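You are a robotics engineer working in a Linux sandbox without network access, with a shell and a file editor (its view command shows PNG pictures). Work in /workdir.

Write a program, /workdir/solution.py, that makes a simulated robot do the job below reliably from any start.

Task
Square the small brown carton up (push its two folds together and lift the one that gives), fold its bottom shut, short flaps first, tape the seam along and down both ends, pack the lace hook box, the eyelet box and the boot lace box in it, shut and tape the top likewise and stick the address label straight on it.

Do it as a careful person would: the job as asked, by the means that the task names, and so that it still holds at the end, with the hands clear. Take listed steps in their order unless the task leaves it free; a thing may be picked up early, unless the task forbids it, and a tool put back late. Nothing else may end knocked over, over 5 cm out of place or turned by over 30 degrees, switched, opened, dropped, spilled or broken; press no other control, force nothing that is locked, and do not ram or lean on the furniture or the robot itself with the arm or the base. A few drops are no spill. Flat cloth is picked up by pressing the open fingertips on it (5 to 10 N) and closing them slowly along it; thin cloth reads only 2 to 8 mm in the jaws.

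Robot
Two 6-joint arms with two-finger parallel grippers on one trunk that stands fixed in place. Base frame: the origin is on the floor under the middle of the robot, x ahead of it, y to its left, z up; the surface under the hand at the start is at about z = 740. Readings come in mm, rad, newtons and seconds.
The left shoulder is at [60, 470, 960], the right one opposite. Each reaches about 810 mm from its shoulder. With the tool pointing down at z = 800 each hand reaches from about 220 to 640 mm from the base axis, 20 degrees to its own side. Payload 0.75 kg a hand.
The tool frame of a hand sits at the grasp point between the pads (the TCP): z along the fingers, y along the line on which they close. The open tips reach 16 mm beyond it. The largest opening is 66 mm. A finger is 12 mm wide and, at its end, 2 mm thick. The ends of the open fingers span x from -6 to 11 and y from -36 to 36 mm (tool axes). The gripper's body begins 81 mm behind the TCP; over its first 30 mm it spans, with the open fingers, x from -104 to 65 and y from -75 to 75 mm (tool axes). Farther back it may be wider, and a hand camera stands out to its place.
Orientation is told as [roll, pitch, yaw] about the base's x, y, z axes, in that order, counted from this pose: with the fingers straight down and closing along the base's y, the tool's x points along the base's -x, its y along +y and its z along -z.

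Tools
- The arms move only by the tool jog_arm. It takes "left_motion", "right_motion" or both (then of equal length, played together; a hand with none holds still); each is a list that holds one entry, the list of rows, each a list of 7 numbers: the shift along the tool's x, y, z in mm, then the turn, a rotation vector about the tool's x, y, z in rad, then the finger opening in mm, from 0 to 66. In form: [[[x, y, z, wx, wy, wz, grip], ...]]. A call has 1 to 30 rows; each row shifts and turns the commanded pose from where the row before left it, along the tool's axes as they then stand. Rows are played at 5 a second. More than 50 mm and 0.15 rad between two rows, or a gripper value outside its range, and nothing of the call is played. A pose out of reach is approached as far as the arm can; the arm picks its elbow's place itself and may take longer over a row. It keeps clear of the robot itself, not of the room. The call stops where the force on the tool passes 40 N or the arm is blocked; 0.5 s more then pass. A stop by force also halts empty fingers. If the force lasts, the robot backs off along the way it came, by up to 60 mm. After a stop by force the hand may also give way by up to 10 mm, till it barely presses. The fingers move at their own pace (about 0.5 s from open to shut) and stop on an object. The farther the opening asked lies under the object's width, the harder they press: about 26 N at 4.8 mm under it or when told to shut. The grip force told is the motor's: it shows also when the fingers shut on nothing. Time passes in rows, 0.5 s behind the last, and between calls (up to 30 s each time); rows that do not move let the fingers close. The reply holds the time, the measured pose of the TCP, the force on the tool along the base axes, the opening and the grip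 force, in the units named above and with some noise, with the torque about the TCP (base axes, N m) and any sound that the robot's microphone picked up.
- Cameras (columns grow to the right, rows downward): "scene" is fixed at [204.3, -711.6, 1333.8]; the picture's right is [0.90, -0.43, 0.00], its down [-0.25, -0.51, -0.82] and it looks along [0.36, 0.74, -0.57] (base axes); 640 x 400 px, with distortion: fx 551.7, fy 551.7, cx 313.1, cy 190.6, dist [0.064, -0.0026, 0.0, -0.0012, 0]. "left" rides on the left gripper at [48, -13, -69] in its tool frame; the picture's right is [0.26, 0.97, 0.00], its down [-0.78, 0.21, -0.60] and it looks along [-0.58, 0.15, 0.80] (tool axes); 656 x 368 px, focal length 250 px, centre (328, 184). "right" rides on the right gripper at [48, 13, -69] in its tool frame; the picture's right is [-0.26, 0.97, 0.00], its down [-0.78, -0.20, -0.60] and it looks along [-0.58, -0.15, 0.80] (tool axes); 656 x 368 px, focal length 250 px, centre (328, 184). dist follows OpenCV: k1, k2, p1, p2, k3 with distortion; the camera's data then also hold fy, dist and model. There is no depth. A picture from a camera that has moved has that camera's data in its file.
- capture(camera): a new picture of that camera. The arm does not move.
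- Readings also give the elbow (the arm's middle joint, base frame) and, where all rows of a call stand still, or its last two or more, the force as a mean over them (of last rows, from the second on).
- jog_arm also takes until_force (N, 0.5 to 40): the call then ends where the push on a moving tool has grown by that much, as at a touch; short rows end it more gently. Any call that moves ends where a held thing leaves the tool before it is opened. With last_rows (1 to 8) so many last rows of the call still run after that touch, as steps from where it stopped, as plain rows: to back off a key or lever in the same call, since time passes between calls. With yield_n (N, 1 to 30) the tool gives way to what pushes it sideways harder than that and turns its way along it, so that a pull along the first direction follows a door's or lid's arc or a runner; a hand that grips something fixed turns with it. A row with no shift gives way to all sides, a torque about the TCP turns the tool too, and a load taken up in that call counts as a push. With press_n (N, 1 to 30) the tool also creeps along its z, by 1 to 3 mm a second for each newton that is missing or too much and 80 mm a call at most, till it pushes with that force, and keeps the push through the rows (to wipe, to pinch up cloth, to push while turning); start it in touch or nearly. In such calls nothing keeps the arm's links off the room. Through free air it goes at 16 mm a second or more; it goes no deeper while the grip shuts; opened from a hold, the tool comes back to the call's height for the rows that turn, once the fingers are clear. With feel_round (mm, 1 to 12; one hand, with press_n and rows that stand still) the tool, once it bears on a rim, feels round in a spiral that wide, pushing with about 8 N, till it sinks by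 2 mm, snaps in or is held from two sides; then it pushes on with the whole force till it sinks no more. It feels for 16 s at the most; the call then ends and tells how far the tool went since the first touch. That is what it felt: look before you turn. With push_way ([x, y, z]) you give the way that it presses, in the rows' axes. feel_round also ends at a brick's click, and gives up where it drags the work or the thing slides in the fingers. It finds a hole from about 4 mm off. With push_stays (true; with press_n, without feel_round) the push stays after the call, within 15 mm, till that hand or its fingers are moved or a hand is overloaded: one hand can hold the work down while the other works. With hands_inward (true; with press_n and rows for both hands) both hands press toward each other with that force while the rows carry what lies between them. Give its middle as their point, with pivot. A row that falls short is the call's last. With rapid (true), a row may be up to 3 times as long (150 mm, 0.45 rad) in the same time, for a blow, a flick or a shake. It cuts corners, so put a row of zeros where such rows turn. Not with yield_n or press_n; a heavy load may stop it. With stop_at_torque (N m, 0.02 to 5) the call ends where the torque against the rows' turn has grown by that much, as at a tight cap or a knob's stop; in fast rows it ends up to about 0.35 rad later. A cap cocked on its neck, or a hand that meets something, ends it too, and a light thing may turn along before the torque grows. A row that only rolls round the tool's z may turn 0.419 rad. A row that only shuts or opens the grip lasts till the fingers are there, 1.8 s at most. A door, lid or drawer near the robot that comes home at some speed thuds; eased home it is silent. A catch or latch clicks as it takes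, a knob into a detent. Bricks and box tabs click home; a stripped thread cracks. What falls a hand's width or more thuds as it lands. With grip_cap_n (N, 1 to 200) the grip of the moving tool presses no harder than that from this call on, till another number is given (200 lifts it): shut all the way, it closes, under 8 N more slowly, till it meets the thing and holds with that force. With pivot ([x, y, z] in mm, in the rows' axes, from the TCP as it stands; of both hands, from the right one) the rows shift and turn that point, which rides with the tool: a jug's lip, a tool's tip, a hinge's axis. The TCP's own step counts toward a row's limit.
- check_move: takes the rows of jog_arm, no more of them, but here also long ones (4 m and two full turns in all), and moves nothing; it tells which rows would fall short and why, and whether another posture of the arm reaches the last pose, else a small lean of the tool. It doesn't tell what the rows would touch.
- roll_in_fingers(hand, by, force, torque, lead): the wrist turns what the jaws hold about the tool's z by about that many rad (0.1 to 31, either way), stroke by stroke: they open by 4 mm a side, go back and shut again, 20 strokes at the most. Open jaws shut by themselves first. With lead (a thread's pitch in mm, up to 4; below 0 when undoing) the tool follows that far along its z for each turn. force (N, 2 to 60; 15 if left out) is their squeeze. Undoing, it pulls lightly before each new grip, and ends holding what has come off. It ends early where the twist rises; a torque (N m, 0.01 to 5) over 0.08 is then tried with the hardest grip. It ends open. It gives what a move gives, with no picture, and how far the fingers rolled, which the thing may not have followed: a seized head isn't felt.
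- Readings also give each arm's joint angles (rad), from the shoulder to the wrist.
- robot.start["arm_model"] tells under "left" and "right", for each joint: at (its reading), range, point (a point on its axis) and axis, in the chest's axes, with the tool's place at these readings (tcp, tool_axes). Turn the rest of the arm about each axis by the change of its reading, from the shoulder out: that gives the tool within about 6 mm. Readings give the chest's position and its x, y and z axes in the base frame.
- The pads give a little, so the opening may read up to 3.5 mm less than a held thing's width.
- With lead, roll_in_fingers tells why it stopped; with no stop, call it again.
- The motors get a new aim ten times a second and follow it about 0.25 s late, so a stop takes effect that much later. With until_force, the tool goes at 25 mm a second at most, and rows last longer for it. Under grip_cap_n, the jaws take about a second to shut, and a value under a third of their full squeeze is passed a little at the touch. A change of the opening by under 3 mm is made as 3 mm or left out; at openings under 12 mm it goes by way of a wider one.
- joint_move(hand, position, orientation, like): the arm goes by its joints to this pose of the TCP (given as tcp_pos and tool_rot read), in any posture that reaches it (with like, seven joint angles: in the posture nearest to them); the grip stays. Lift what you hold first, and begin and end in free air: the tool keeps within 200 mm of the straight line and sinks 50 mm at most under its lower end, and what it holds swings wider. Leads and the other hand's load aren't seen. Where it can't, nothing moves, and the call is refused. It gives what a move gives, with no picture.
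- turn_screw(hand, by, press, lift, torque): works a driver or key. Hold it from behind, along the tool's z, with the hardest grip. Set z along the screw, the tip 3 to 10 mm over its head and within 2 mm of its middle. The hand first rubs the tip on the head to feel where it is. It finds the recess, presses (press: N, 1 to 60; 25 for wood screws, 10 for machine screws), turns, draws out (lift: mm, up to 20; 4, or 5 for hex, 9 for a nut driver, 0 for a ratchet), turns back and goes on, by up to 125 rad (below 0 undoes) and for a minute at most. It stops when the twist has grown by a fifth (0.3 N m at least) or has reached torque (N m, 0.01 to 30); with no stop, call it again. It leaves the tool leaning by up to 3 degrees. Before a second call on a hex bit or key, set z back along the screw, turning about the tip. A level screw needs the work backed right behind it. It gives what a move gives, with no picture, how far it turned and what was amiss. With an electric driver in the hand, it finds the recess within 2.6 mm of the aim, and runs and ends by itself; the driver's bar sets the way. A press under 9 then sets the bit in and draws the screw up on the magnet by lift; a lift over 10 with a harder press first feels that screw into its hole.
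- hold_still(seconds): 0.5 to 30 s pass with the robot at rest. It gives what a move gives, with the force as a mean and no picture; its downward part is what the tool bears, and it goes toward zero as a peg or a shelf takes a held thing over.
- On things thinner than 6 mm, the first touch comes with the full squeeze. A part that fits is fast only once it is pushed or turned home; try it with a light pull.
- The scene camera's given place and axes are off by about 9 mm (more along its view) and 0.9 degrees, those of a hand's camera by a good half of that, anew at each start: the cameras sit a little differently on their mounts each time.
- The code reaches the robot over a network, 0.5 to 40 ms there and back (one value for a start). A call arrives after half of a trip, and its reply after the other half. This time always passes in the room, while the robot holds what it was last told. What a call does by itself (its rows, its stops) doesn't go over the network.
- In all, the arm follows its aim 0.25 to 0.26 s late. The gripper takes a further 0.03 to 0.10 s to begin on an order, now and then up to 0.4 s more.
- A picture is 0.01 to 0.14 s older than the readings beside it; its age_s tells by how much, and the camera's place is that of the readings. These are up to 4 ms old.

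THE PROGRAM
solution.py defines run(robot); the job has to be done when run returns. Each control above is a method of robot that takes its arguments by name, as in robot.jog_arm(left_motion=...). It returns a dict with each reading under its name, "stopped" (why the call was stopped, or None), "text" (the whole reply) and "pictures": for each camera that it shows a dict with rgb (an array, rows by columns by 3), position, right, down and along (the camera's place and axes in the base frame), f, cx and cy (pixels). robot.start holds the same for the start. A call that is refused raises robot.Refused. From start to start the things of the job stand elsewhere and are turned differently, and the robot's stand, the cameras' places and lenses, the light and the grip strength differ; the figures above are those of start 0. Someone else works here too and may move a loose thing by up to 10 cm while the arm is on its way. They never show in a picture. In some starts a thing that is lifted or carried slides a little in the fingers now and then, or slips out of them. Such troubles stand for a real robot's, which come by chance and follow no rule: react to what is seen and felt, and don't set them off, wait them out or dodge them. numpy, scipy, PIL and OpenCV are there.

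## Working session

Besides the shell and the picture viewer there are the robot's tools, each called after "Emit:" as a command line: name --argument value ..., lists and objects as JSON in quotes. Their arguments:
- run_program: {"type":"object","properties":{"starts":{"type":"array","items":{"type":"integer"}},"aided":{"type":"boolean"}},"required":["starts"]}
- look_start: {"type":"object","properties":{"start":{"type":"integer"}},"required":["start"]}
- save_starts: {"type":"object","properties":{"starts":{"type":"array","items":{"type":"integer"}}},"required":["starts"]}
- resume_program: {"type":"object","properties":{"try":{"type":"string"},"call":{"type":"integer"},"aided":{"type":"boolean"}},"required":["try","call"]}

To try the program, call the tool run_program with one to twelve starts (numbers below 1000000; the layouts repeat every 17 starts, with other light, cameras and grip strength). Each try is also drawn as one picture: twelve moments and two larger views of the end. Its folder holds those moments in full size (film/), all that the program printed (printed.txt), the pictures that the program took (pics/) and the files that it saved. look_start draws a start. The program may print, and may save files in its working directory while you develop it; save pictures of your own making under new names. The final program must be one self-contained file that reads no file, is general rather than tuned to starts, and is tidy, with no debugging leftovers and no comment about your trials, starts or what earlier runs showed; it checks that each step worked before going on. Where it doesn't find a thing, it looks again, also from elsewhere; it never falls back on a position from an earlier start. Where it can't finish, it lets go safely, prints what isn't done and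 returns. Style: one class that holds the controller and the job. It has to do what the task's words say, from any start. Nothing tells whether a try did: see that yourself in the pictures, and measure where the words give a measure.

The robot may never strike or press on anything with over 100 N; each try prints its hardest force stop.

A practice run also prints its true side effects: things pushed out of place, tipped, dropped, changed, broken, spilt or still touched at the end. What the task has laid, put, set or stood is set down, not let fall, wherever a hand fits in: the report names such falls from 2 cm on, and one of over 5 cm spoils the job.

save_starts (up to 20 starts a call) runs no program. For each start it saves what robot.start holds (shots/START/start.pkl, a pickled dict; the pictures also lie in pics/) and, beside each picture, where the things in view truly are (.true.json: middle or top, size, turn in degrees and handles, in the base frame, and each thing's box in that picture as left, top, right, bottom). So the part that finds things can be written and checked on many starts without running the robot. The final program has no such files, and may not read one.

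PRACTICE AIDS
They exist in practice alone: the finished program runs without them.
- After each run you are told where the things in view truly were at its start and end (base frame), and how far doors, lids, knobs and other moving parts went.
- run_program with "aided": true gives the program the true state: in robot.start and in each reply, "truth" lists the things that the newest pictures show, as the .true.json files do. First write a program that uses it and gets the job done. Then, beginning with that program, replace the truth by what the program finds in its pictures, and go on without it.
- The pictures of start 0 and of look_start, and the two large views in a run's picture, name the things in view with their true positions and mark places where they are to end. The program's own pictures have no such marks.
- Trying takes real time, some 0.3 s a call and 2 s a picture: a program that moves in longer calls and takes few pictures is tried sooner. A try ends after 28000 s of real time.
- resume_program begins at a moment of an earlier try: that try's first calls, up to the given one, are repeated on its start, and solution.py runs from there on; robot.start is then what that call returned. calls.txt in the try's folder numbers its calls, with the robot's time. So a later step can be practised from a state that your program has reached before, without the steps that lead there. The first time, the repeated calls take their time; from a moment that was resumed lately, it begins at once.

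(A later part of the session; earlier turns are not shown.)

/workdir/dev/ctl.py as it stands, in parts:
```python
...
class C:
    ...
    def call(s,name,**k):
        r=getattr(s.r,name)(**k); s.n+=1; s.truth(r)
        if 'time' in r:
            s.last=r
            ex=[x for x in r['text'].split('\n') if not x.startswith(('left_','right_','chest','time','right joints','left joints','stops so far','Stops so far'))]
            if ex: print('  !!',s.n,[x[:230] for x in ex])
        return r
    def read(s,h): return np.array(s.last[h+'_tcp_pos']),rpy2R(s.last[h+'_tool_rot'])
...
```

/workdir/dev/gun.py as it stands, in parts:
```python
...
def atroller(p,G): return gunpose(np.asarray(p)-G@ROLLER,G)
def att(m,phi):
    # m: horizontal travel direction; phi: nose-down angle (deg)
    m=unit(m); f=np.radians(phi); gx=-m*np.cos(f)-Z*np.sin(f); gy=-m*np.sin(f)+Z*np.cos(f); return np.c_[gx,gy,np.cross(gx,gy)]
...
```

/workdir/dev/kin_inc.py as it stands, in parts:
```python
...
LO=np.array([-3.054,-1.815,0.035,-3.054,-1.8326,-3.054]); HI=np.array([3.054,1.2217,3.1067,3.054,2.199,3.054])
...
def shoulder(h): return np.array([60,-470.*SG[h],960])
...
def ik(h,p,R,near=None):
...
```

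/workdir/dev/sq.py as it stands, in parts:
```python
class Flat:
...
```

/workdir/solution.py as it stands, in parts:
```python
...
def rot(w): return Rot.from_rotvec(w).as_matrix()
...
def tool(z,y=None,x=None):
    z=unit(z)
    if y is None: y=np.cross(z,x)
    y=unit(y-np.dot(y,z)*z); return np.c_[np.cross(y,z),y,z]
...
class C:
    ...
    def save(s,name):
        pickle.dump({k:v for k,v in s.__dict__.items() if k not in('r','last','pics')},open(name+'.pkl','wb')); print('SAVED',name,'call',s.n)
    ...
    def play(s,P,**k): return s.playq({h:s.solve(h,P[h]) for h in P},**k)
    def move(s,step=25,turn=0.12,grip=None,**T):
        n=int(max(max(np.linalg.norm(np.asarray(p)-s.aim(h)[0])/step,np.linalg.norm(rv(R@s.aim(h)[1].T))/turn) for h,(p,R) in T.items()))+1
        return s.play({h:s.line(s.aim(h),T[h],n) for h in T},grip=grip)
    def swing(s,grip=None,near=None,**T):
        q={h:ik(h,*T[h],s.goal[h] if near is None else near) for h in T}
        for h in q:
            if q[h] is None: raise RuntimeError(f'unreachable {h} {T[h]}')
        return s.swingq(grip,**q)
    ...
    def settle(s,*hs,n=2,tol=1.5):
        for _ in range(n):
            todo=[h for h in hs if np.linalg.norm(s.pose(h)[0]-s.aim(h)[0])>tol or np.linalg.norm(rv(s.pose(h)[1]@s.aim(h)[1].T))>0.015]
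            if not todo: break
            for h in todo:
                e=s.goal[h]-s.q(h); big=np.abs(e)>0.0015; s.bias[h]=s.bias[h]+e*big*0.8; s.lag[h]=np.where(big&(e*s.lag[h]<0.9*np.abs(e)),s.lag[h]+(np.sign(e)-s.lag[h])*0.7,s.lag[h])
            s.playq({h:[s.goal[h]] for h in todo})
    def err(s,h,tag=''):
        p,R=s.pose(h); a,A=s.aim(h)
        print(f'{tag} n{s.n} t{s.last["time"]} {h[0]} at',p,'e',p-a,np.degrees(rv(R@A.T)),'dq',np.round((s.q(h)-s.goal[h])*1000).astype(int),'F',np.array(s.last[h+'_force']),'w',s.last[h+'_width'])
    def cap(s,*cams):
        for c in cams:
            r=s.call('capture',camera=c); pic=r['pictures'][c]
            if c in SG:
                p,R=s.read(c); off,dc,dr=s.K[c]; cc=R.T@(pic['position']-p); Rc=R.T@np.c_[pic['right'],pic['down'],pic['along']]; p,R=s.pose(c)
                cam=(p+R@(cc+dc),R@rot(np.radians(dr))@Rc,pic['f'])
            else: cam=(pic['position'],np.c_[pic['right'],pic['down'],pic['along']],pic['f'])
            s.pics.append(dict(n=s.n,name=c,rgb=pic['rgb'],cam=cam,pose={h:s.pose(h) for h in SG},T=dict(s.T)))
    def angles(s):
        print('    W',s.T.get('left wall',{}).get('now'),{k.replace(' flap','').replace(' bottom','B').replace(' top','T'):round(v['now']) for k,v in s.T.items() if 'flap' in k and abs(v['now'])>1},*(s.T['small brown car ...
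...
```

```bash
cd /workdir; cat dev/kin_inc.py dev/ctl.py dev/gun.py dev/sq.py dev/mk.sh dev/known.py
```

```text
import numpy as np
from scipy.spatial.transform import Rotation as Rot
R0=np.diag([-1.,1,-1])
def rx(a): c,s=np.cos(a),np.sin(a); return np.array([[1,0,0],[0,c,-s],[0,s,c]])
def ry(a): c,s=np.cos(a),np.sin(a); return np.array([[c,0,s],[0,1,0],[-s,0,c]])
def rz(a): c,s=np.cos(a),np.sin(a); return np.array([[c,-s,0],[s,c,0],[0,0,1]])
def rpy2R(r): return rz(r[2])@ry(r[1])@rx(r[0])@R0
def R2rpy(R): return Rot.from_matrix(R@R0).as_euler('xyz')
def deg(r,p,y): return rpy2R(np.radians([r,p,y]))
L1=np.hypot(300,60); A1=np.arctan2(60,300); L2=300.; L3=200.
LO=np.array([-3.054,-1.815,0.035,-3.054,-1.8326,-3.054]); HI=np.array([3.054,1.2217,3.1067,3.054,2.199,3.054])
SG={'right':1,'left':-1}
def shoulder(h): return np.array([60,-470.*SG[h],960])
def q6(q7): return np.array([q7[0],q7[1],q7[3],q7[4],q7[5],q7[6]])
def q7(q): return [float(v) for v in (q[0],q[1],0,q[2],q[3],q[4],q[5])]
def chain(h,q):
    s=SG[h]; S=shoulder(h); A=rz(s*q[0]); E=S+A@ry(q[1]+A1)@[0,0,L1]; F=A@ry(q[1]+q[2]); W=E+F@[0,0,L2]
    G=F@rz(s*q[3]); H=G@ry(q[4]); R=H@rz(s*q[5]); P=W+R[:,2]*L3
    axes=np.array([[0,0,s],A[:,1],A[:,1],s*F[:,2],G[:,1],s*H[:,2]]); pts=np.array([S,S,E,W,W,W])
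    return P,R,axes,pts
def fk(h,q): return chain(h,q)[:2]
def jac(h,q):
    P,R,a,p=chain(h,q); return np.vstack([np.cross(a,P-p).T,a.T])
def ik(h,p,R,near=None):
    s=SG[h]; d=np.asarray(p,float)-R[:,2]*L3-shoulder(h); r=np.hypot(d[0],d[1]); D=np.hypot(r,d[2])
    c=(D*D-L1*L1-L2*L2)/(2*L1*L2)
    if abs(c)>1: return None
    e=np.arccos(c); a=np.arctan2(d[1],d[0]); up=np.arctan2(r,d[2])-np.arctan2(L2*np.sin(e),L1+L2*np.cos(e))
    q1=up-A1; q2=e+A1; M=(rz(a)@ry(q1+q2)).T@R
    b=np.arccos(np.clip(M[2,2],-1,1)); u=np.arctan2(M[1,2],M[0,2]); v=np.arctan2(M[2,1],-M[2,0])
    wrap=lambda x:(x+np.pi)%(2*np.pi)-np.pi
    sols=[np.array([s*a,q1,q2,s*u,b,s*v]),np.array([s*a,q1,q2,wrap(s*u+np.pi),-b,wrap(s*v+np.pi)])]
    sols=[q for q in sols if (q>=LO).all() and (q<=HI).all()]
    if not sols: return None
    near=np.array([0,0,0,0,1,0.]) if near is None else near
    return min(sols,key=lambda q:np.abs(q-near)[3:].sum())
import time,pickle,cv2
np.set_printoptions(precision=1,suppress=True,linewidth=200)
BAND=np.array([.0025,.014,.008,.006,.005,.006]); SAG=np.array([0,.009,-.001,0,.003,0])
def rv(R): return Rot.from_matrix(R).as_rotvec()
def rot(w): return Rot.from_rotvec(w).as_matrix()
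def unit(v): v=np.asarray(v,float); return v/np.linalg.norm(v)
def tool(z,y=None,x=None):
    z=unit(z)
    if y is None: y=np.cross(z,x)
    y=unit(y-np.dot(y,z)*z); return np.c_[np.cross(y,z),y,z]
Z=np.array([0,0,1.])
class C:
    def __init__(s,robot,start=None,state=None):
        s.r=robot; s.last=robot.start; s.n=0; s.pics=[]; s.T={}; s.truth(robot.start)
        if state: s.__dict__.update(pickle.load(open(state,'rb'))); return
        s.off={h:np.radians(KNOWN[start][h][0]) for h in SG}; s.K=KNOWN[start]
        s.cmd={h:s.read(h) for h in SG}; s.goal={h:s.q(h) for h in SG}
        s.lag={h:np.zeros(6) for h in SG}; s.bias={h:np.zeros(6) for h in SG}; s.grip={h:66. for h in SG}
    def save(s,name):
        pickle.dump({k:v for k,v in s.__dict__.items() if k not in('r','last','pics')},open(name+'.pkl','wb')); print('SAVED',name,'call',s.n)
    def truth(s,r):
        for t in r.get('truth',[]): s.T[t['name'].replace('small brown carton ','')]=t
    def call(s,name,**k):
        r=getattr(s.r,name)(**k); s.n+=1; s.truth(r)
        if 'time' in r:
            s.last=r
            ex=[x for x in r['text'].split('\n') if not x.startswith(('left_','right_','chest','time','right joints','left joints','stops so far','Stops so far'))]
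            if ex: print('  !!',s.n,[x[:230] for x in ex])
        return r
    def read(s,h): return np.array(s.last[h+'_tcp_pos']),rpy2R(s.last[h+'_tool_rot'])
    def qread(s,h):
        q=q6(s.last[h+'_joint angles']); p,R=fk(h,q); pm,Rm=s.read(h); J=jac(h,q); w=np.r_[[1/.15]*3,[1/.0005]*3]
        return q+np.linalg.lstsq(np.vstack([J*w[:,None],np.eye(6)/.002]),np.r_[np.r_[pm-p,rv(Rm@R.T)]*w,np.zeros(6)],rcond=None)[0]
    def q(s,h): return s.qread(h)+s.off[h]
    def pose(s,h): return fk(h,s.q(h))
    def aim(s,h): return fk(h,s.goal[h])
    def line(s,a,b,n):
        w=rv(b[1]@a[1].T); return [(a[0]+(np.asarray(b[0])-a[0])*i/n,rot(w*i/n)@a[1]) for i in range(1,n+1)]
    def solve(s,h,poses,q=None):
        q=s.goal[h] if q is None else q; out=[]
        for p,R in poses:
            n=ik(h,p,R,q)
            if n is None: raise RuntimeError(f'unreachable {h} {p} {R}')
            if np.abs(n-q).max()>0.8: raise RuntimeError(f'jump {h} {p} {q} {n}')
            out.append(n); q=n
        return out
    def playq(s,Q,grip=None,**k):
        if grip: s.grip.update(grip)
        P={h:[s.cmd[h]] for h in Q}
        for h in Q:
            for q in Q[h]:
                s.lag[h]=np.clip(s.lag[h]+(q-s.goal[h])/0.004,-1,1); s.goal[h]=q
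                P[h].append(fk(h,q-s.off[h]+s.lag[h]*BAND-SAG+s.bias[h]))
        rows={h:[] for h in Q}
        for i in range(1,len(next(iter(P.values())))):
            n=int(max(max(np.linalg.norm(P[h][i][0]-P[h][i-1][0])/48,np.linalg.norm(rv(P[h][i][1]@P[h][i-1][1].T))/.145) for h in Q))+1
            for h in Q:
                for p,R in s.line(P[h][i-1],P[h][i],n):
                    p0,Ra=s.cmd[h]; rows[h].append([*map(float,Ra.T@(p-p0)),*map(float,rv(Ra.T@R)),float(s.grip[h])]); s.cmd[h]=(p,R)
        for i in range(0,len(rows[h]),30):
            r=s.call('jog_arm',**{h+'_motion':[rows[h][i:i+30]] for h in rows},**k)
            if r['stopped'] or 'out of reach' in r['text']:
                for h in (SG if 'measured one' in r['text'] else rows): s.sync(h)
                if 'until_force' not in k and not s.lenient: raise RuntimeError('STOPPED '+str(r['stopped']))
                break
        return r
    lenient=False
    def sync(s,h):
        s.cmd[h]=s.read(h); s.goal[h]=s.q(h); s.lag[h]=np.zeros(6); s.bias[h]=np.zeros(6)
    def play(s,P,**k): return s.playq({h:s.solve(h,P[h]) for h in P},**k)
    def move(s,step=25,turn=0.12,grip=None,**T):
        n=int(max(max(np.linalg.norm(np.asarray(p)-s.aim(h)[0])/step,np.linalg.norm(rv(R@s.aim(h)[1].T))/turn) for h,(p,R) in T.items()))+1
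        return s.play({h:s.line(s.aim(h),T[h],n) for h in T},grip=grip)
    def swing(s,grip=None,near=None,**T):
        q={h:ik(h,*T[h],s.goal[h] if near is None else near) for h in T}
        for h in q:
            if q[h] is None: raise RuntimeError(f'unreachable {h} {T[h]}')
        return s.swingq(grip,**q)
    def swingq(s,grip=None,**q):
        W={}
        for h in q:
            a,b=s.goal[h],q[h]; W[h]=[a,b]
            if a[4]*b[4]<0:
                t0,t1=np.clip(sorted([(.3-a[4])/(b[4]-a[4]),(-.3-a[4])/(b[4]-a[4])]),0,1); f=t0/(t0+1-t1+1e-9); m=[a+(b-a)*t0,a+(b-a)*t1]
                for x in m: x[[3,5]]=(a+(b-a)*f)[[3,5]]
                W[h]=[a,*m,b]
        L={h:np.r_[0,np.cumsum(np.abs(np.diff(W[h],axis=0)/[.07,.07,.07,.12,.12,.14]).max(1))] for h in q}
        n=int(max(l[-1] for l in L.values()))+1
        return s.playq({h:[np.array([np.interp(L[h][-1]*i/n,L[h],np.array(W[h])[:,j]) for j in range(6)]) for i in range(1,n+1)] for h in q},grip=grip)
    def jump(s,h,p,R,near=None):
        q=ik(h,p,R,near)
        if q is None: raise RuntimeError(f'unreachable {h} {p} {R}')
        s.lag[h]=np.clip((q-s.goal[h])/0.004,-1,1); s.goal[h]=q; s.bias[h]=np.zeros(6); qc=q-s.off[h]+s.lag[h]*BAND-SAG; s.cmd[h]=fk(h,qc)
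        return s.call('joint_move',hand=h,position=[float(v) for v in s.cmd[h][0]],orientation=[float(v) for v in R2rpy(s.cmd[h][1])],like=q7(qc))
    def fingers(s,rows=4,k={},**g): return s.playq({h:[s.goal[h]]*rows for h in g},grip=g,**k)
    def settle(s,*hs,n=2,tol=1.5):
        for _ in range(n):
            todo=[h for h in hs if np.linalg.norm(s.pose(h)[0]-s.aim(h)[0])>tol or np.linalg.norm(rv(s.pose(h)[1]@s.aim(h)[1].T))>0.015]
            if not todo: break
            for h in todo:
                e=s.goal[h]-s.q(h); big=np.abs(e)>0.0015; s.bias[h]=s.bias[h]+e*big*0.8; s.lag[h]=np.where(big&(e*s.lag[h]<0.9*np.abs(e)),s.lag[h]+(np.sign(e)-s.lag[h])*0.7,s.lag[h])
            s.playq({h:[s.goal[h]] for h in todo})
    def err(s,h,tag=''):
        p,R=s.pose(h); a,A=s.aim(h)
        print(f'{tag} n{s.n} t{s.last["time"]} {h[0]} at',p,'e',p-a,np.degrees(rv(R@A.T)),'dq',np.round((s.q(h)-s.goal[h])*1000).astype(int),'F',np.array(s.last[h+'_force']),'w',s.last[h+'_width'])
    def cap(s,*cams):
        for c in cams:
            r=s.call('capture',camera=c); pic=r['pictures'][c]
            if c in SG:
                p,R=s.read(c); off,dc,dr=s.K[c]; cc=R.T@(pic['position']-p); Rc=R.T@np.c_[pic['right'],pic['down'],pic['along']]; p,R=s.pose(c)
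                cam=(p+R@(cc+dc),R@rot(np.radians(dr))@Rc,pic['f'])
            else: cam=(pic['position'],np.c_[pic['right'],pic['down'],pic['along']],pic['f'])
            s.pics.append(dict(n=s.n,name=c,rgb=pic['rgb'],cam=cam,pose={h:s.pose(h) for h in SG},T=dict(s.T)))
    def angles(s):
        print('    W',s.T.get('left wall',{}).get('now'),{k.replace(' flap','').replace(' bottom','B').replace(' top','T'):round(v['now']) for k,v in s.T.items() if 'flap' in k and abs(v['now'])>1},*(s.T['small brown carton'][k] for k in ('centre','yaw','tilt')))
    def dump(s): pickle.dump(s.pics,open('pics.pkl','wb'))
def run(robot):
    box=[]
    try: job(robot,box)
    except RuntimeError as e: print('ERR',e)
    finally:
        if box: box[0].dump()
def gunframe(s):
    g=s.T['red tape gun']; return np.array(g['centre'],float),rz(np.radians(g['yaw']))
TT=np.radians(55); GR=tool([np.sin(TT),0,-np.cos(TT)],y=[0,1,0]); GP=np.array([-71,-17.5,-3.])
ROLLER=np.array([139,-54,0.])
def gunpose(c,G): return c+G@GP,G@GR
def atroller(p,G): return gunpose(np.asarray(p)-G@ROLLER,G)
def att(m,phi):
    # m: horizontal travel direction; phi: nose-down angle (deg)
    m=unit(m); f=np.radians(phi); gx=-m*np.cos(f)-Z*np.sin(f); gy=-m*np.sin(f)+Z*np.cos(f); return np.c_[gx,gy,np.cross(gx,gy)]
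def gt(s): g=s.T['red tape gun']; print('    gun',g['centre'],g['yaw'],g['tilt'],g['size'],g.get('handles'))
def lookat(s,h,at,frm,x=(0,0,-1),up=0.25):
    z=unit(np.subtract(at,frm)); R=tool(z,x=x)@ry(0.63-up)
    for back in range(0,400,10):
        p=np.array(frm)-back*z-R@[48,13*SG[h],-69]; q=ik(h,p,R,s.goal[h])
        if q is not None and q[2]>0.6: break
    s.swing(**{h:(p,R)})
def pickgun(s):
    for i in range(3):
        c,G=gunframe(s); p,R=gunpose(c,G); s.swing(right=(p+[-30,0,70],R),grip=dict(right=54),near=np.array([0,0,0,0,-1,0])); s.cap('right')
        if np.linalg.norm(gunframe(s)[0]-c)<3: break
    s.move(right=(p-G[:,0]*18+Z*10,R)); s.settle('right'); s.move(right=(p,R),step=10); s.settle('right'); s.err('right'); s.cap('right'); gt(s)
    s.fingers(right=0); s.err('right'); print(s.last['right_grasp_force'])
    s.move(right=(p+Z*100,R),step=15); s.err('right'); s.cap('right','scene'); gt(s)
class Flat:
    def __init__(f,s):
        c=s.T['small brown carton']; a=np.radians(c['yaw']); f.u=np.array([np.cos(a),np.sin(a),0]); f.v=np.cross(Z,f.u); f.o=np.array([*c['centre'][:2],740.])
    def P(f,uu,z,vv=0): return f.o+f.u*uu+f.v*vv+Z*z
    def L(f,uu,z,t=np.radians(44)): R=tool(f.u*np.sin(t)-Z*np.cos(t),x=-f.v); return f.P(uu,z)-R@[0,2.5,16],R
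    def R(f,uu,z,t=np.radians(25),W=40): R=tool(-f.u*np.sin(t)-Z*np.cos(t),x=-f.v); return f.P(uu,z)-R@[0,-W/2,16],R
#!/bin/bash
cd /workdir; cat dev/kin_inc.py dev/known.py dev/ctl.py "$@" > solution.py; python3 -c "import ast;ast.parse(open('solution.py').read())"
KNOWN={5:{'right':([-1.44,0.01,-0.09,2.92,0.9,-1.24],[-1.41,-0.16,-3.95],[-0.44,0.03,0]),'left':([0.75,0.09,0.01,-3.77,1.1,-3.16],[0.52,3.31,1.61],[0.06,-0.02,0])},
7:{'right':([0.3,-0.31,0.42,0.33,-2.81,2.18],[3.44,6.62,-3.8],[-0.33,0.61,0]),'left':([0.17,0.18,0.23,-1.65,-0.24,-0.53],[-1.06,-2.71,0.36],[-0.5,0.38,0])},
11:{'right':([-0.83,-0.16,0.29,1.5,1.58,-4.21],[-13.72,2.9,11.58],[-0.16,0.33,0]),'left':([0.41,-0.12,0.74,-1.67,-0.9,-1.4],[-1.4,6.99,-2.6],[0,0.8,0])}}
```

View /workdir/start0/pics/000_scene.png

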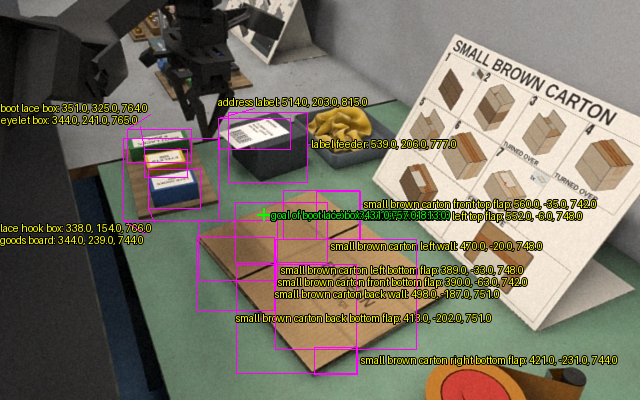

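```bash
cd /workdir; cat dev/e6.py; echo ------; cat dev/e5.py; ls runs/023_start5 runs/023_start5/film; cat dev/last.sh dev/sheet.py; python3 -c "
import json
d=json.load(open('shots/5/pics/000_scene.true.json'))
print(json.dumps(d)[:4000])"
```

```text
def job(robot,box):
    s=C(robot,5); box.append(s)
    c=s.T['small brown carton']; a=np.radians(c['yaw']); u=np.array([np.cos(a),np.sin(a),0]); v=np.cross(Z,u); o=np.array([*c['centre'][:2],740.])
    def P(uu,z,vv=0): return o+u*uu+v*vv+Z*z
    s.swing(right=(P(240,150,-50),deg(0,0,0)),left=(P(-100,150,-50),deg(-20,0,0)))
    for h,uu,sg in (('right',240,1),('left',-100,-1)):
        for zt,y,d in ((v*0.55-Z,u,(sg*4,18,-135)),(-u*sg*.7-Z,v*sg,(sg*25,18,-50))):
            R=tool(zt,y=y)
            if R[2,0]>0: R=R@rz(np.pi)
            try:
                s.swing(**{h:(P(uu+d[0],d[1]+60,d[2]),R)}); s.move(**{h:(P(uu+d[0],d[1]+6,d[2]),R)}); s.cap(h); s.move(**{h:(P(uu+d[0],d[1]+80,d[2]),R)})
            except RuntimeError as e: print(e)
------
def job(robot,box):
    s=C(robot,state='/workdir/runs/022_start5/b.pkl'); box.append(s)
    f=Flat(s)
    def arc(a,b,du,dz,r=141):
        s.play({'right':[f.R(100+du+r*np.cos(t),3.5+dz+r*np.sin(t)) for t in np.radians(np.linspace(a,b,int(abs(b-a)/4)+2))]}); s.cap('right'); s.angles()
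    arc(82,130,-9,-6); [s.call('hold_still',seconds=30) for _ in range(4)]; arc(130,120,-9,-4)
    for th in (110,100,90,80): arc(th+10,th,-9,2+(120-th)*0.3)
    s.move(right=f.R(100-6+70,170)); s.cap('scene'); s.angles(); 
runs/023_start5:
a.pkl
calls.txt
film
film.png
pics
pics.pkl
printed.txt
solution.py

runs/023_start5/film:
00_34s.png
01_39s.png
02_39s.png
03_39s.png
04_73s.png
05_78s.png
06_84s.png
07_84s.png
08_114s.png
09_114s.png
10_114s.png
11_114s.png
#!/bin/bash
# sheet of the last run's pictures: last.sh [pattern] [sheet opts]
cd /workdir; d=$(ls -dt runs/*|head -1); p=${1:-.}; shift; python3 dev/sheet.py $(ls $d/pics/*.png | grep -v /000_ | grep -E "$p") "$@"; echo $d
import sys,glob
from PIL import Image, ImageDraw
def sheet(files,out,cols=3,scale=1.0,crop=None):
    ims=[Image.open(f).convert('RGB') for f in files]
    if crop: ims=[im.crop(crop) for im in ims]
    ims=[im.resize((int(im.width*scale),int(im.height*scale)),Image.LANCZOS) for im in ims]
    w=max(i.width for i in ims);h=max(i.height for i in ims)
    rows=(len(ims)+cols-1)//cols
    W=Image.new('RGB',(w*min(cols,len(ims)),h*rows))
    for j,(im,f) in enumerate(zip(ims,files)):
        d=ImageDraw.Draw(im); t=f.split('/')[-1]; d.rectangle([0,0,7*len(t),12],fill=(0,0,0)); d.text((2,0),t,fill=(255,255,0))
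        W.paste(im,((j%cols)*w,(j//cols)*h))
    W.save(out)
if __name__=='__main__':
    import argparse
    a=argparse.ArgumentParser(); a.add_argument('files',nargs='+'); a.add_argument('-c',type=int,default=3); a.add_argument('-s',type=float,default=1.0); a.add_argument('-o',default='/workdir/tmp/v.png'); a.add_argument('--crop',type=int,nargs=4)
    a=a.parse_args(); sheet(a.files,a.o,a.c,a.s,a.crop)
{"time_s": 0.0, "things": [{"name": "small brown carton", "centre": [405.0, -157.0, 742.0], "size": [200.0, 101.0, 4.0], "yaw": -93.0, "tilt": 0, "foot_top_z": [740.0, 743.0]}, {"name": "lace hook box", "centre": [316.0, 203.0, 766.0], "size": [50.0, 80.0, 35.0], "yaw": -86.0, "tilt": 0, "foot_top_z": [749.0, 784.0], "box": [133, 126, 184, 164]}, {"name": "small brown carton inside", "top": [361.0, -155.0, 813.0], "size": [188.0, 128.0], "yaw": -93.0}, {"name": "eyelet box", "centre": [321.0, 117.0, 765.0], "size": [50.0, 70.0, 32.0], "yaw": -86.0, "tilt": 0, "foot_top_z": [749.0, 781.0], "box": [152, 147, 200, 182]}, {"name": "boot lace box", "centre": [327.0, 33.0, 764.0], "size": [44.0, 115.0, 30.0], "yaw": -86.0, "tilt": 0, "foot_top_z": [749.0, 779.0], "box": [158, 164, 231, 210]}, {"name": "address label", "centre": [461.0, 171.0, 815.0], "size": [76.0, 114.0, 0.0], "yaw": -101.0, "tilt": 0, "foot_top_z": [814.0, 816.0], "box": [200, 100, 266, 126]}, {"name": "small brown carton back wall", "centre": [398.0, -297.0, 751.0], "moves": "turns", "axis": [-1.0, 0.05, 0.0], "pivot": [393.0, -397.0, 749.0], "now": 178.0, "shut_open": [90.0, 0.0], "box": [266, 243, 400, 364]}, {"name": "small brown carton left wall", "centre": [407.0, -127.0, 748.0], "moves": "turns", "axis": [-1.0, 0.05, 0.0], "pivot": [403.0, -197.0, 749.0], "now": 2.0, "shut_open": [90.0, 0.0], "box":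 [235, 200, 324, 262]}, {"name": "small brown carton left bottom flap", "centre": [325.0, -122.0, 748.0], "handles": [[296.0, -143.0, 749.0]], "moves": "turns", "axis": [-0.05, -1.0, 0.03], "pivot": [360.0, -124.0, 748.0], "now": 0.0, "shut_open": [90.0, 0.0], "box": [195, 215, 268, 277]}, {"name": "small brown carton front bottom flap", "centre": [319.0, -152.0, 742.0], "handles": [[294.0, -119.0, 742.0]], "moves": "turns", "axis": [0.05, 1.0, 0.0], "pivot": [355.0, -154.0, 742.0], "now": 0.0, "shut_open": [90.0, 0.0], "box": [194, 229, 265, 310]}, {"name": "small brown carton back bottom flap", "centre": [312.0, -292.0, 751.0], "handles": [[283.0, -323.0, 751.0]], "moves": "turns", "axis": [-0.05, -1.0, 0.0], "pivot": [347.0, -294.0, 751.0], "now": 0.0, "shut_open": [90.0, 0.0], "box": [221, 264, 329, 384]}, {"name": "small brown carton right wall", "centre": [396.0, -327.0, 744.0], "moves": "turns", "axis": [-1.0, 0.05, 0.0], "pivot": [400.0, -257.0, 743.0], "now": 2.0, "shut_open": [90.0, 0.0], "box": [333, 335, 398, 364]}, {"name": "small brown carton right bottom flap", "centre": [314.0, -322.0, 744.0], "handles": [[288.0, -299.0, 743.0]], "moves": "turns", "axis": [0.05, 1.0, -0.03], "pivot": [350.0, -324.0, 744.0], "now": -0.0, "shut_open": [90.0, 0.0], "box": [279, 362, 330, 385]}, {"name": "small brown carton left top flap", "centre": [489.0, -131.0, 748.0], "handles": [[517.0, -133.0, 748.0]], "moves": "turns", "axis": [0.05, 1.0, -0.03], "pivot": [454.0, -129.0, 748.0], "now": 0.0, "shut_open": [90.0, 0.0], "box": [288, 190, 362, 244]}, {"name": "small brown carton front top flap", "centre": [492.0, -162.0, 742.0], "handles": [[519.0, -163.0, 742.0]], "moves": "turns", "axis": [-0.05, -1.0, 0.0], "pivot": [456.0, -160.0, 742.0], "now": 0.0, "shut_open": [90.0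, 0.0], "box": [325, 191, 363, 244]}, {"name": "small brown carton back top flap", "centre": [484.0, -301.0, 751.0], "handles": [[511.0, -303.0, 751.0]], "moves": "turns", "axis": [0.05, 1.0, 0.0], "pivot": [449.0, -299.0, 751.0], "now": 0.0, "shut_open": [90.0, 0.0], "box": [327, 231, 442, 332]}]}
```

```bash
cd /workdir; cat > dev/reach1.py <<'E'
exec(open('dev/kin_inc.py').read()); exec(open('dev/known.py').read()); exec(open('dev/ctl.py').read()); exec(open('dev/gun.py').read())
def path(c,az,zt,p0=88,p1=36):
    m=-np.array([np.cos(np.radians(az)),np.sin(np.radians(az)),0]); c=np.array([*c,zt])
    W=[(-116,-55,p0),(-116,0,p0),(-100,14,p0-5),(-50,14,p0-20),(0,14,(p0+p1)/2),(50,14,p1+10),(100,14,p1),(116,0,p1),(116,-55,p1),(125,-60,p1+25)]
    return [atroller(c+m*a+Z*b,att(m,f)) for a,b,f in W]
for zt in (912,848):
  print('zt',zt)
  for az in (0,20,35,50,60,70,80,90):
    row=[]
    for x in (340,400,460):
      for y in (-150,-210,-270):
        best=None
        for near in ([0,0,0,0,1,0],[0,0,0,0,-1,0]):
          q=np.array(near,float); Q=[]
          for p,R in path((x,y),az,zt):
            q=ik('right',p,R,q)
            if q is None: break
            Q.append(q)
          if q is None: continue
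          Q=np.array(Q); mg=min((Q-LO).min(),(HI-Q).min(),(Q[:,2].min()-0.45)); j=np.abs(np.diff(Q,axis=0)).max()
          if j<1.2 and (best is None or mg>best[0]): best=(mg,np.abs(Q[:,4]).min())
        row.append('   --    ' if best is None else '%4.0f/%-4.0f'%tuple(np.degrees(best)))
      row.append('|')
    print('%3d'%az,' '.join(row))
E
python3 dev/reach1.py
```

```text
zt 912
  0    --        --        --     |    --        --        --     |    --        --        --     |
 20    --        --        --     |    --        --        --     |    --        --        --     |
 35    --        --        --     |    --        --        --     |    --        --        --     |
 50    --        --        --     |    --        --        --     |    --        --        --     |
 60    --        --        --     |    --        --        --     |    --        --        --     |
 70    --        --        --     |    --        --        --     |    --        --        --     |
 80    --        --        --     |    --        --        --     |    --        --        --     |
 90    --        --        --     |    --        --        --     |    --        --        --     |
zt 848
  0    --        --        --     |    --        --        --     |    --        --        --     |
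 20    --        --        --     |    --        --        --     |    --        --        --     |
 35    --        --        3/79   |    --        --        --     |    --        --        --     |
 50    --       -3/82     14/89   |    --        --        --     |    --        --        --     |
 60    --        --       12/95   |    --        --        --     |    --        --        --     |
 70    --        --        8/101  |    --        --        --     |    --        --        --     |
 80    --        --        5/105  |    --        --        --     |    --        --        --     |
 90    --        --        2/109  |    --        --        --     |    --        --        --     |
```

```bash
cd /workdir; cat >> dev/reach1.py <<'E'
print()
for c,az,zt in (((340,-270),35,912),((340,-270),0,912),((340,-330),50,912),((400,-330),20,848)):
    print(c,az,zt); q=np.array([0,0,0,0,1,0.])
    for p,R in path(c,az,zt):
        w=p-200*R[:,2]; n=ik('right',p,R,q); print('   wrist',w,round(np.linalg.norm(w-shoulder('right'))),None if n is None else np.degrees(n))
E
python3 dev/reach1.py | tail -46
```

```text
 90    --        --        2/109  |    --        --        --     |    --        --        --     |

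(340, -270) 35 912
   wrist [ 518.3 -281.5 1231.9] 565 [ 22.4  29.   53.6  35.3 101.7  82.8]
   wrist [ 518.3 -281.5 1286.9] 594 [ 22.4  33.8  34.4  38.  113.2  91.7]
   wrist [ 478.3 -309.5 1301.5] 563 [ 21.   20.   54.5  36.9 104.9  83.8]
   wrist [ 358.  -393.7 1286.3] 448 [14.4 -9.7 95.8 40.2 88.1 63.1]
   wrist [ 286.7 -443.7 1273.2] 388 [  6.6 -24.8 111.8  43.4  88.4  53.2]
   wrist [ 171.9 -524.1 1220.3] 288 [-25.8 -46.3 134.5  53.2 104.   22.6]
   wrist [  92.  -580.  1175.3] 244 None
   wrist [  78.9 -589.2 1161.3] 235 None
   wrist [  78.9 -589.2 1106.3] 190 [-81.  -41.8 154.9  24.4 123.6 -41.6]
   wrist [ 179.4 -518.9 1196.7] 270 [-22.3 -45.2 138.5  41.4 103.   27.1]
(340, -270) 0 912
   wrist [ 479.4 -381.7 1231.9] 508 [11.9 13.6 77.5 34.2 80.7 98.1]
   wrist [ 479.4 -381.7 1286.9] 539 [ 11.9  14.5  65.7  33.7  89.8 104.2]
   wrist [ 430.7 -381.7 1301.5] 512 [ 13.4   4.8  76.1  32.5  84.4 102.2]
   wrist [ 283.8 -381.7 1286.3] 405 [ 21.5 -22.3 107.3  27.8  64.6  99.3]
   wrist [ 196.7 -381.7 1273.2] 353 [ 32.9 -37.4 120.1  18.9  57.6 109.5]
   wrist [  56.6 -381.7 1220.3] 275 [ 92.2 -54.5 137.4 137.9 -61.7  -3.8]
   wrist [ -41.  -381.7 1175.3] 254 [ 138.8  -43.4  141.8  -60.4   92.8 -146.2]
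   wrist [ -57.  -381.7 1161.3] 249 [ 143.   -39.7  142.8  -59.2   94.  -140.1]
   wrist [ -57.  -381.7 1106.3] 207 [ 143.   -34.7  151.4  -59.1   87.  -128.5]
   wrist [  65.7 -381.7 1196.7] 253 [ 86.3 -55.  142.  -25.7  55.9 174.4]
(340, -330) 50 912
   wrist [ 515.2 -295.  1231.9] 558 [ 21.   26.9  57.   33.2 109.7  68.1]
   wrist [ 515.2 -295.  1286.9] 587 [ 21.   30.7  40.   36.8 120.7  76.5]
   wrist [ 483.9 -332.4 1301.5] 561 [ 18.   19.4  55.5  36.5 115.1  68.8]
   wrist [ 389.5 -444.9 1286.3] 464 [  4.4  -5.5  91.3  39.9 104.5  44.1]
   wrist [ 333.5 -511.6 1273.2] 418 [ -8.6 -15.7 104.1  41.2 108.   29.8]
   wrist [ 243.4 -618.9 1220.3] 351 [-39.1 -22.8 120.4  41.3 118.8  -5.2]
   wrist [ 180.7 -693.7 1175.3] 333 None
   wrist [ 170.4 -705.9 1161.3] 329 [-64.9 -15.2 125.5  26.2 125.7 -39.1]
   wrist [ 170.4 -705.9 1106.3] 299 [-64.9 -10.1 132.2  23.3 114.9 -44.9]
   wrist [ 249.3 -611.9 1196.7] 335 [-36.9 -22.  124.3  27.6 112.7  -3.5]
(400, -330) 20 848
   wrist [ 569.2 -387.3 1167.9] 556 [ 9.2 33.6 58.1 34.7 93.2 79.1]
   wrist [ 569.2 -387.3 1222.9] 579 [  9.2  34.7  45.6  35.6 102.5  85.7]
   wrist [ 523.4 -404.  1237.5] 544 [ 8.1 22.2 63.5 35.7 94.7 78.8]
   wrist [ 385.4 -454.2 1222.3] 418 [  2.8  -5.9 104.   41.   76.8  57.8]
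   wrist [ 303.6 -484.  1209.2] 349 [ -3.3 -21.  121.   44.5  75.5  47.8]
   wrist [ 171.9 -531.9 1156.3] 234 [-29.  -44.2 145.8  53.8  86.5  18.8]
   wrist [  80.2 -565.3 1111.3] 180 [-78.  -49.5 156.8  41.3 119.2 -21.4]
   wrist [  65.2 -570.8 1097.3] 170 [-87.1 -46.8 158.7  32.7 120.6 -32.5]
   wrist [  65.2 -570.8 1042.3] 130 [-87.1 -35.6 166.5  28.7 104.2 -43. ]
   wrist [ 180.4 -528.8 1132.7] 219 [-26.  -40.9 149.   43.4  84.7  25.3]
```

```bash
cd /workdir
cat > dev/bx.py <<'E'
def squeeze(h,S,n,l,tau,depth,W=50):
    # S: point on the squeeze axis in the middle; n outward normal; l fingertip line (= tool y); tau lean about l
    z=-n*np.cos(tau)+np.cross(l,n)*np.sin(tau); R=tool(z,y=l)
    tip=np.array([2.5,0,16]); reach=8.5*abs(R[:,0]@n)
    return S+n*(depth+reach)-R@tip,R
def show(s,*names):
    for k in names or s.T:
        t=s.T[k]; print('   ',k,{a:b for a,b in t.items() if a in('centre','yaw','tilt','now','pivot','axis','top','size')})
E
cat > dev/e7.py <<'E'
def job(robot,box):
    s=C(robot,state='/workdir/runs/023_start5/a.pkl'); box.append(s)
    f=Flat(s); u,v=f.u,f.v; S=f.P(0,112)
    def both(S,th,tau,d):
        Rb=rot(-u*th); l=Rb@v
        return dict(left=squeeze('left',S,-u,l,tau,d),right=squeeze('right',S,u,-l,tau,d))
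    t0=np.radians(30)
    T=both(S+Z*90,0,t0,130); print(T)
    s.swing(**T,grip=dict(left=50,right=50)); s.move(**both(S,0,t0,115)); s.settle('left','right'); s.err('left'); s.err('right')
    s.move(**both(S,0,t0,94),step=7); s.err('left'); s.err('right'); s.cap('scene'); s.angles()
    P={'left':[],'right':[]}
    for i in range(1,4):
        for h,p in both(S+Z*8*i,0,t0,94).items(): P[h].append(p)
    s.play(P); s.err('left'); s.err('right'); s.cap('scene'); s.angles()
    for a,b in ((0,45),(45,90)):
        P={'left':[],'right':[]}
        for th in np.radians(np.linspace(a,b,10)[1:]):
            Sn=f.P(0,120*np.sin(th)+112*np.cos(th)+24,25*th/1.57)
            for h,p in both(Sn,th,t0*(1-th/1.571),94).items(): P[h].append(p)
        s.play(P); s.err('left'); s.err('right'); s.cap('scene'); s.angles()
    Sn=f.P(0,121,25); s.move(**both(Sn,np.pi/2,0,94),step=6); s.err('left'); s.err('right'); s.cap('scene'); s.angles()
    s.move(**both(Sn,np.pi/2,0,125),step=8); s.move(**both(Sn+Z*130,np.pi/2,0,160)); s.cap('scene'); s.angles(); show(s); s.save('a')
E
dev/mk.sh dev/sq.py dev/bx.py dev/e7.py; python3 - <<'E'
exec(open('/workdir/solution.py').read())
u=np.array([0,-1,0.]);v=np.array([1,0,0.])
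print(rot(-u*np.pi/2)@-v)
for h,n,l in (('left',-u,v),('right',u,-v)):
    p,R=squeeze(h,np.array([412,-223,852.]),n,l,.52,104); print(p,R.T.round(2),ik(h,p,R))
E
```

```text
[-0.  0.  1.]
[412.  -99.6 846.2] [[ 0.  -0.5 -0.9]
 [ 1.   0.   0. ]
 [ 0.  -0.9  0.5]] None
[ 412.  -346.4  846.2] [[ 0.   0.5 -0.9]
 [-1.  -0.  -0. ]
 [-0.   0.9  0.5]] [-0.1  1.1  1.8  1.5  2.1 -2.9]
```

```bash
cd /workdir; sed -i 's/l=Rb@v$/l=-Rb@v/; s/; print(T)//' dev/e7.py; dev/mk.sh dev/sq.py dev/bx.py dev/e7.py; python3 - <<'E'
exec(open('/workdir/solution.py').read())
u=np.array([0,-1,0.]);v=np.array([1,0,0.])
for th,tau in ((0,.52),(.78,.26),(1.57,0)):
  l=-rot(-u*th)@v
  for h,n,l in (('left',-u,l),('right',u,-l)):
    p,R=squeeze(h,np.array([412,-223,852.]),n,l,tau,104); print(p,R.T.round(2).tolist(),np.degrees(ik(h,p,R)))
E
```

```text
[412.  -99.6 857.8] [[0.0, -0.5, 0.87], [-1.0, 0.0, 0.0], [0.0, -0.87, -0.5]] [48.4 50.3 69.3 79.1 36.  79.6]
[ 412.  -346.4  857.8] [[0.0, 0.5, 0.87], [1.0, -0.0, 0.0], [-0.0, 0.87, -0.5]] [ -8.1  25.8 119.5  66.   70.2  36.8]
[ 413.2 -100.7  853.2] [[0.68, -0.26, 0.69], [-0.71, 0.0, 0.7], [-0.18, -0.97, -0.18]] [ 44.1  60.8  62.4 100.   56.3 102.6]
[ 413.2 -345.3  853.2] [[0.68, 0.26, 0.69], [0.71, 0.0, -0.7], [-0.18, 0.97, -0.18]] [-10.   40.9 108.3  67.   91.1  74.3]
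[ 409.5 -103.   852. ] [[1.0, 0.0, 0.0], [-0.0, 0.0, 1.0], [0.0, -1.0, 0.0]] [ 46.9  60.5  72.2 -54.1 -57.6 -53.5]
[ 409.5 -343.   852. ] [[1.0, 0.0, 0.0], [0.0, -0.0, -1.0], [-0.0, 1.0, -0.0]] [-11.8  44.2 115.3  78.9  94.1 110. ]
```

Emit:
resume_program --try "023_start5" --call 65 --aided true

```text
start 5: the program ran to its end; ended at 99 s after 13 calls; force stops 1, the hardest at 41 N; side effects: findings back is still touched; picture: runs/025_start5/film.png
truly, at the start (base frame, mm): small brown carton middle [405.0, -157.0, 742.0], turned -93.0 degrees; lace hook box middle [316.0, 203.0, 766.0], turned -86.0 degrees; small brown carton inside top [361.0, -155.0, 813.0], turned -93.0 degrees; eyelet box middle [321.0, 117.0, 765.0], turned -86.0 degrees; boot lace box middle [327.0, 33.0, 764.0], turned -86.0 degrees; address label middle [461.0, 171.0, 815.0], turned -101.0 degrees; small brown carton back wall middle [398.0, -297.0, 751.0], turned to 178.0 degrees (shut 90.0, open 0.0); small brown carton left wall middle [407.0, -127.0, 748.0], turned to 2.0 degrees (shut 90.0, open 0.0); small brown carton left bottom flap middle [325.0, -122.0, 748.0], turned to 0.0 degrees (shut 90.0, open 0.0); small brown carton front bottom flap middle [319.0, -152.0, 742.0], turned to 0.0 degrees (shut 90.0, open 0.0); small brown carton back bottom flap middle [312.0, -292.0, 751.0], turned to 0.0 degrees (shut 90.0, open 0.0); small brown carton right wall middle [396.0, -327.0, 744.0], turned to 2.0 degrees (shut 90.0, open 0.0); small brown carton right bottom flap middle [314.0, -322.0, 744.0], turned to -0.0 degrees (shut 90.0, open 0.0); small brown carton left top flap middle [489.0, -131.0, 748.0], turned to 0.0 degrees (shut 90.0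, open 0.0); small brown carton front top flap middle [492.0, -162.0, 742.0], turned to 0.0 degrees (shut 90.0, open 0.0); small brown carton back top flap middle [484.0, -301.0, 751.0], turned to 0.0 degrees (shut 90.0, open 0.0)
truly, at the end (base frame, mm): small brown carton middle [422.0, -254.0, 742.0], turned -89.0 degrees; lace hook box middle [316.0, 203.0, 766.0], turned -86.0 degrees; eyelet box middle [321.0, 117.0, 765.0], turned -86.0 degrees; boot lace box middle [326.0, 34.0, 764.0], turned -86.0 degrees; address label middle [461.0, 171.0, 815.0], turned -101.0 degrees; small brown carton left wall middle [419.0, -142.0, 813.0], turned to 98.8 degrees (shut 90.0, open 0.0); small brown carton left top flap middle [502.0, -140.0, 812.0], turned to -0.0 degrees (shut 90.0, open 0.0); small brown carton back wall middle [422.0, -233.0, 884.0], turned to 81.2 degrees (shut 90.0, open 0.0); small brown carton right wall middle [424.0, -345.0, 813.0], turned to 98.8 degrees (shut 90.0, open 0.0); small brown carton left bottom flap middle [337.0, -144.0, 813.0], turned to -0.0 degrees (shut 90.0, open 0.0); small brown carton back top flap middle [508.0, -231.0, 884.0], turned to 0.0 degrees (shut 90.0, open 0.0); small brown carton right top flap middle [507.0, -343.0, 813.0], turned to 0.1 degrees (shut 90.0, open 0.0); small brown carton back bottom flap middle [335.0, -235.0, 884.0], turned to 0.0 degrees (shut 90.0, open 0.0); small brown carton right bottom flap middle [342.0, -347.0, 813.0], turned to 0.1 degrees (shut 90.0, open 0.0); small brown carton front bottom flap middle [335.0, -256.0, 742.0], turned to 0.1 degrees (shut 90.0, open 0.0); red tape gun middle [472.0, -548.0, 769.0], turned -10.0 degrees
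truly, parts that move: small brown carton back wall turns from 90 (shut) to 0 (open) degrees: 178 at the start, 46.5 to 178 on the way, 81.2 at the end; small brown carton left wall turns from 90 (shut) to 0 (open) degrees: 2 at the start, 2 to 133.5 on the way, 98.8 at the end; small brown carton left bottom flap turns from 90 (shut) to 0 (open) degrees: 0 at the start, 0 to 0 on the way, -0 at the end; small brown carton front bottom flap turns from 90 (shut) to 0 (open) degrees: 0 at the start, 0 to 0.1 on the way, 0.1 at the end; small brown carton back bottom flap turns from 90 (shut) to 0 (open) degrees: 0 at the start, 0 to 0 on the way, 0 at the end; small brown carton right wall turns from 90 (shut) to 0 (open) degrees: 2 at the start, 2 to 133.5 on the way, 98.8 at the end; small brown carton right bottom flap turns from 90 (shut) to 0 (open) degrees: -0 at the start, -0 to 0.1 on the way, 0.1 at the end; small brown carton left top flap turns from 90 (shut) to 0 (open) degrees: 0 at the start, 0 to 0 on the way, -0 at the end
 n69 t91.1 l at [410.9 -88.6 856.8] e [ 1.3  0.  -1. ] [-0.  -0.1  0.1] dq [-1  4 -4  1 -1 -2] F [-11.7  11.8   3.7] w 50.1
 n69 t91.1 r at [ 415.4 -356.4  857. ] e [ 1.   0.9 -0.8] [0.1 0.1 0. ] dq [ 3  5 -4  3  0  1] F [ 6.6 -0.9 -2.5] w 50.0
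 n70 t92.2 l at [422.8 -98.8 848.9] e [12.8 10.8 -8.9] [ 1.2 -0.8  0.9] dq [-23   8   5 -17  -6  -9] F [-12.9  28.5   5.3] w 50.0
 n70 t92.2 r at [ 415.4 -349.2  854.4] e [  1.5 -12.8  -3.5] [-0.8  0.  -1.2] dq [-32   1   3 -16  -7  -3] F [ 10.9 -17.5  -7.4] w 50.0
    W 88.7 {} [412.0, -227.0, 744.0] -89.0 1
 n72 t93.6 l at [ 411.1 -106.8  865. ] e [  1.    2.8 -16.8] [1.3 0.7 0.3] dq [-2 24  0 -6 -5  4] F [-1.3  3.8 -7.1] w 50.1
 n72 t93.6 r at [ 410.2 -339.3  877.6] e [-3.7 -2.9 -4.2] [-0.4  1.1  0. ] dq [ -7   5   7 -14   1   8] F [ 0.4 -1.9 -7. ] w 50.0
    W 116.9 {} [412.0, -257.0, 760.0] -89.0 11
 n74 t96.1 l at [ 426.  -112.1  931.1] e [ 2.3 -1.6  1.9] [-0.3 -0.   0.3] dq [  0   6 -15   2  -3   6] F [ 3.2 -3.8  4.1] w 50.1
 n74 t96.1 r at [ 427.4 -336.4  928.8] e [-0.3 -1.3 -0.4] [0.1 0.2 0.1] dq [-3  4 -2 -3  6  0] F [-10.4   1.6   3.8] w 50.0
    W 90.2 {} [422.0, -254.0, 742.0] -89.0 0
 n76 t98.4 l at [ 434.6 -112.9  884.9] e [ 2.  -0.3  0.9] [ 0.2 -0.2  0.3] dq [-1 -1 -5 -3 -8  1] F [ 3.3 -1.4  2.4] w 50.0
 n76 t98.4 r at [ 446.6 -332.6  918.7] e [10.1 -0.  34.7] [ 2.9 -3.9 -0.9] dq [  4 -58 -14  48  44   7] F [ 4.8  1.5 38.1] w 45.0
    W 98.0 {} [422.0, -254.0, 742.0] -89.0 0
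  !! 78 ['stopped in row 2 (right hand): the force on the tool passed its limit at 41 N (the readings are from after the stop); the commanded pose is now the measured one']
ERR STOPPED stopped in row 2 (right hand): the force on the tool passed its limit at 41 N (the readings are from after the stop); the commanded pose is now the measured one
```

```bash
cd /workdir; dev/last.sh scene -c 3 -s 0.7
```

```text
runs/025_start5
```

View /workdir/tmp/v.png

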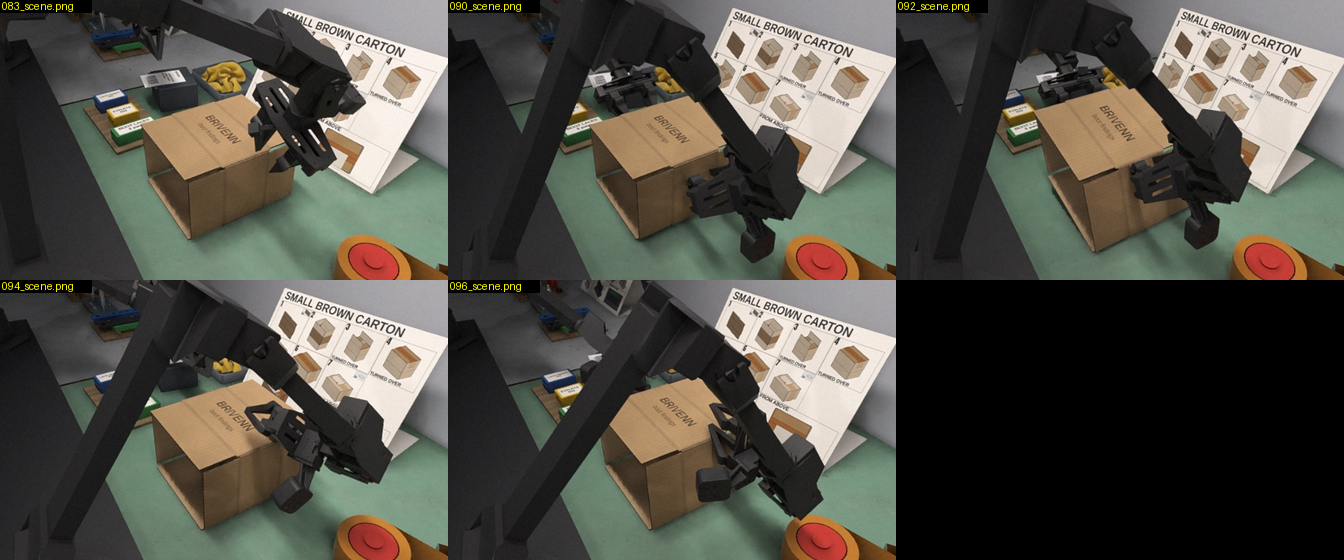

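```bash
cd /workdir
cat > dev/e8.py <<'E'
def job(robot,box):
    s=C(robot,state='/workdir/runs/023_start5/a.pkl'); box.append(s)
    f=Flat(s); u,v=f.u,f.v
    def tip(p,el): 
        R=tool(v*np.cos(np.radians(el))-Z*np.sin(np.radians(el)),y=-u); return p-R@[2.5,0,16],R
    H=f.P(20,145,-51)
    def at(a,r=50): a=np.radians(a); return H-v*r*np.cos(a)-Z*r*np.sin(a)
    def look(t): s.cap('scene'); print(t,s.last['time'],np.array(s.last['right_force'])); s.angles()
    def arc(a,b,e0,e1,r=50):
        n=int(abs(b-a)/6)+2; s.play({'right':[tip(at(x,r),e) for x,e in zip(np.linspace(a,b,n),np.linspace(e0,e1,n))]})
    s.swing(right=tip(at(-60,110),45),grip=dict(right=0)); s.move(right=tip(at(-25),45)); arc(-25,80,45,20); look('in90')
    arc(80,20,20,30); look('rel'); arc(20,80,30,20); s.call('hold_still',seconds=30); look('held'); arc(80,20,20,30); look('rel'); s.call('hold_still',seconds=20); look('later')
    arc(20,130,30,12); look('in140'); s.call('hold_still',seconds=30); arc(130,50,12,25); look('rel'); s.save('a')
E
dev/mk.sh dev/sq.py dev/bx.py dev/e8.py
```

```text
(no output)
```

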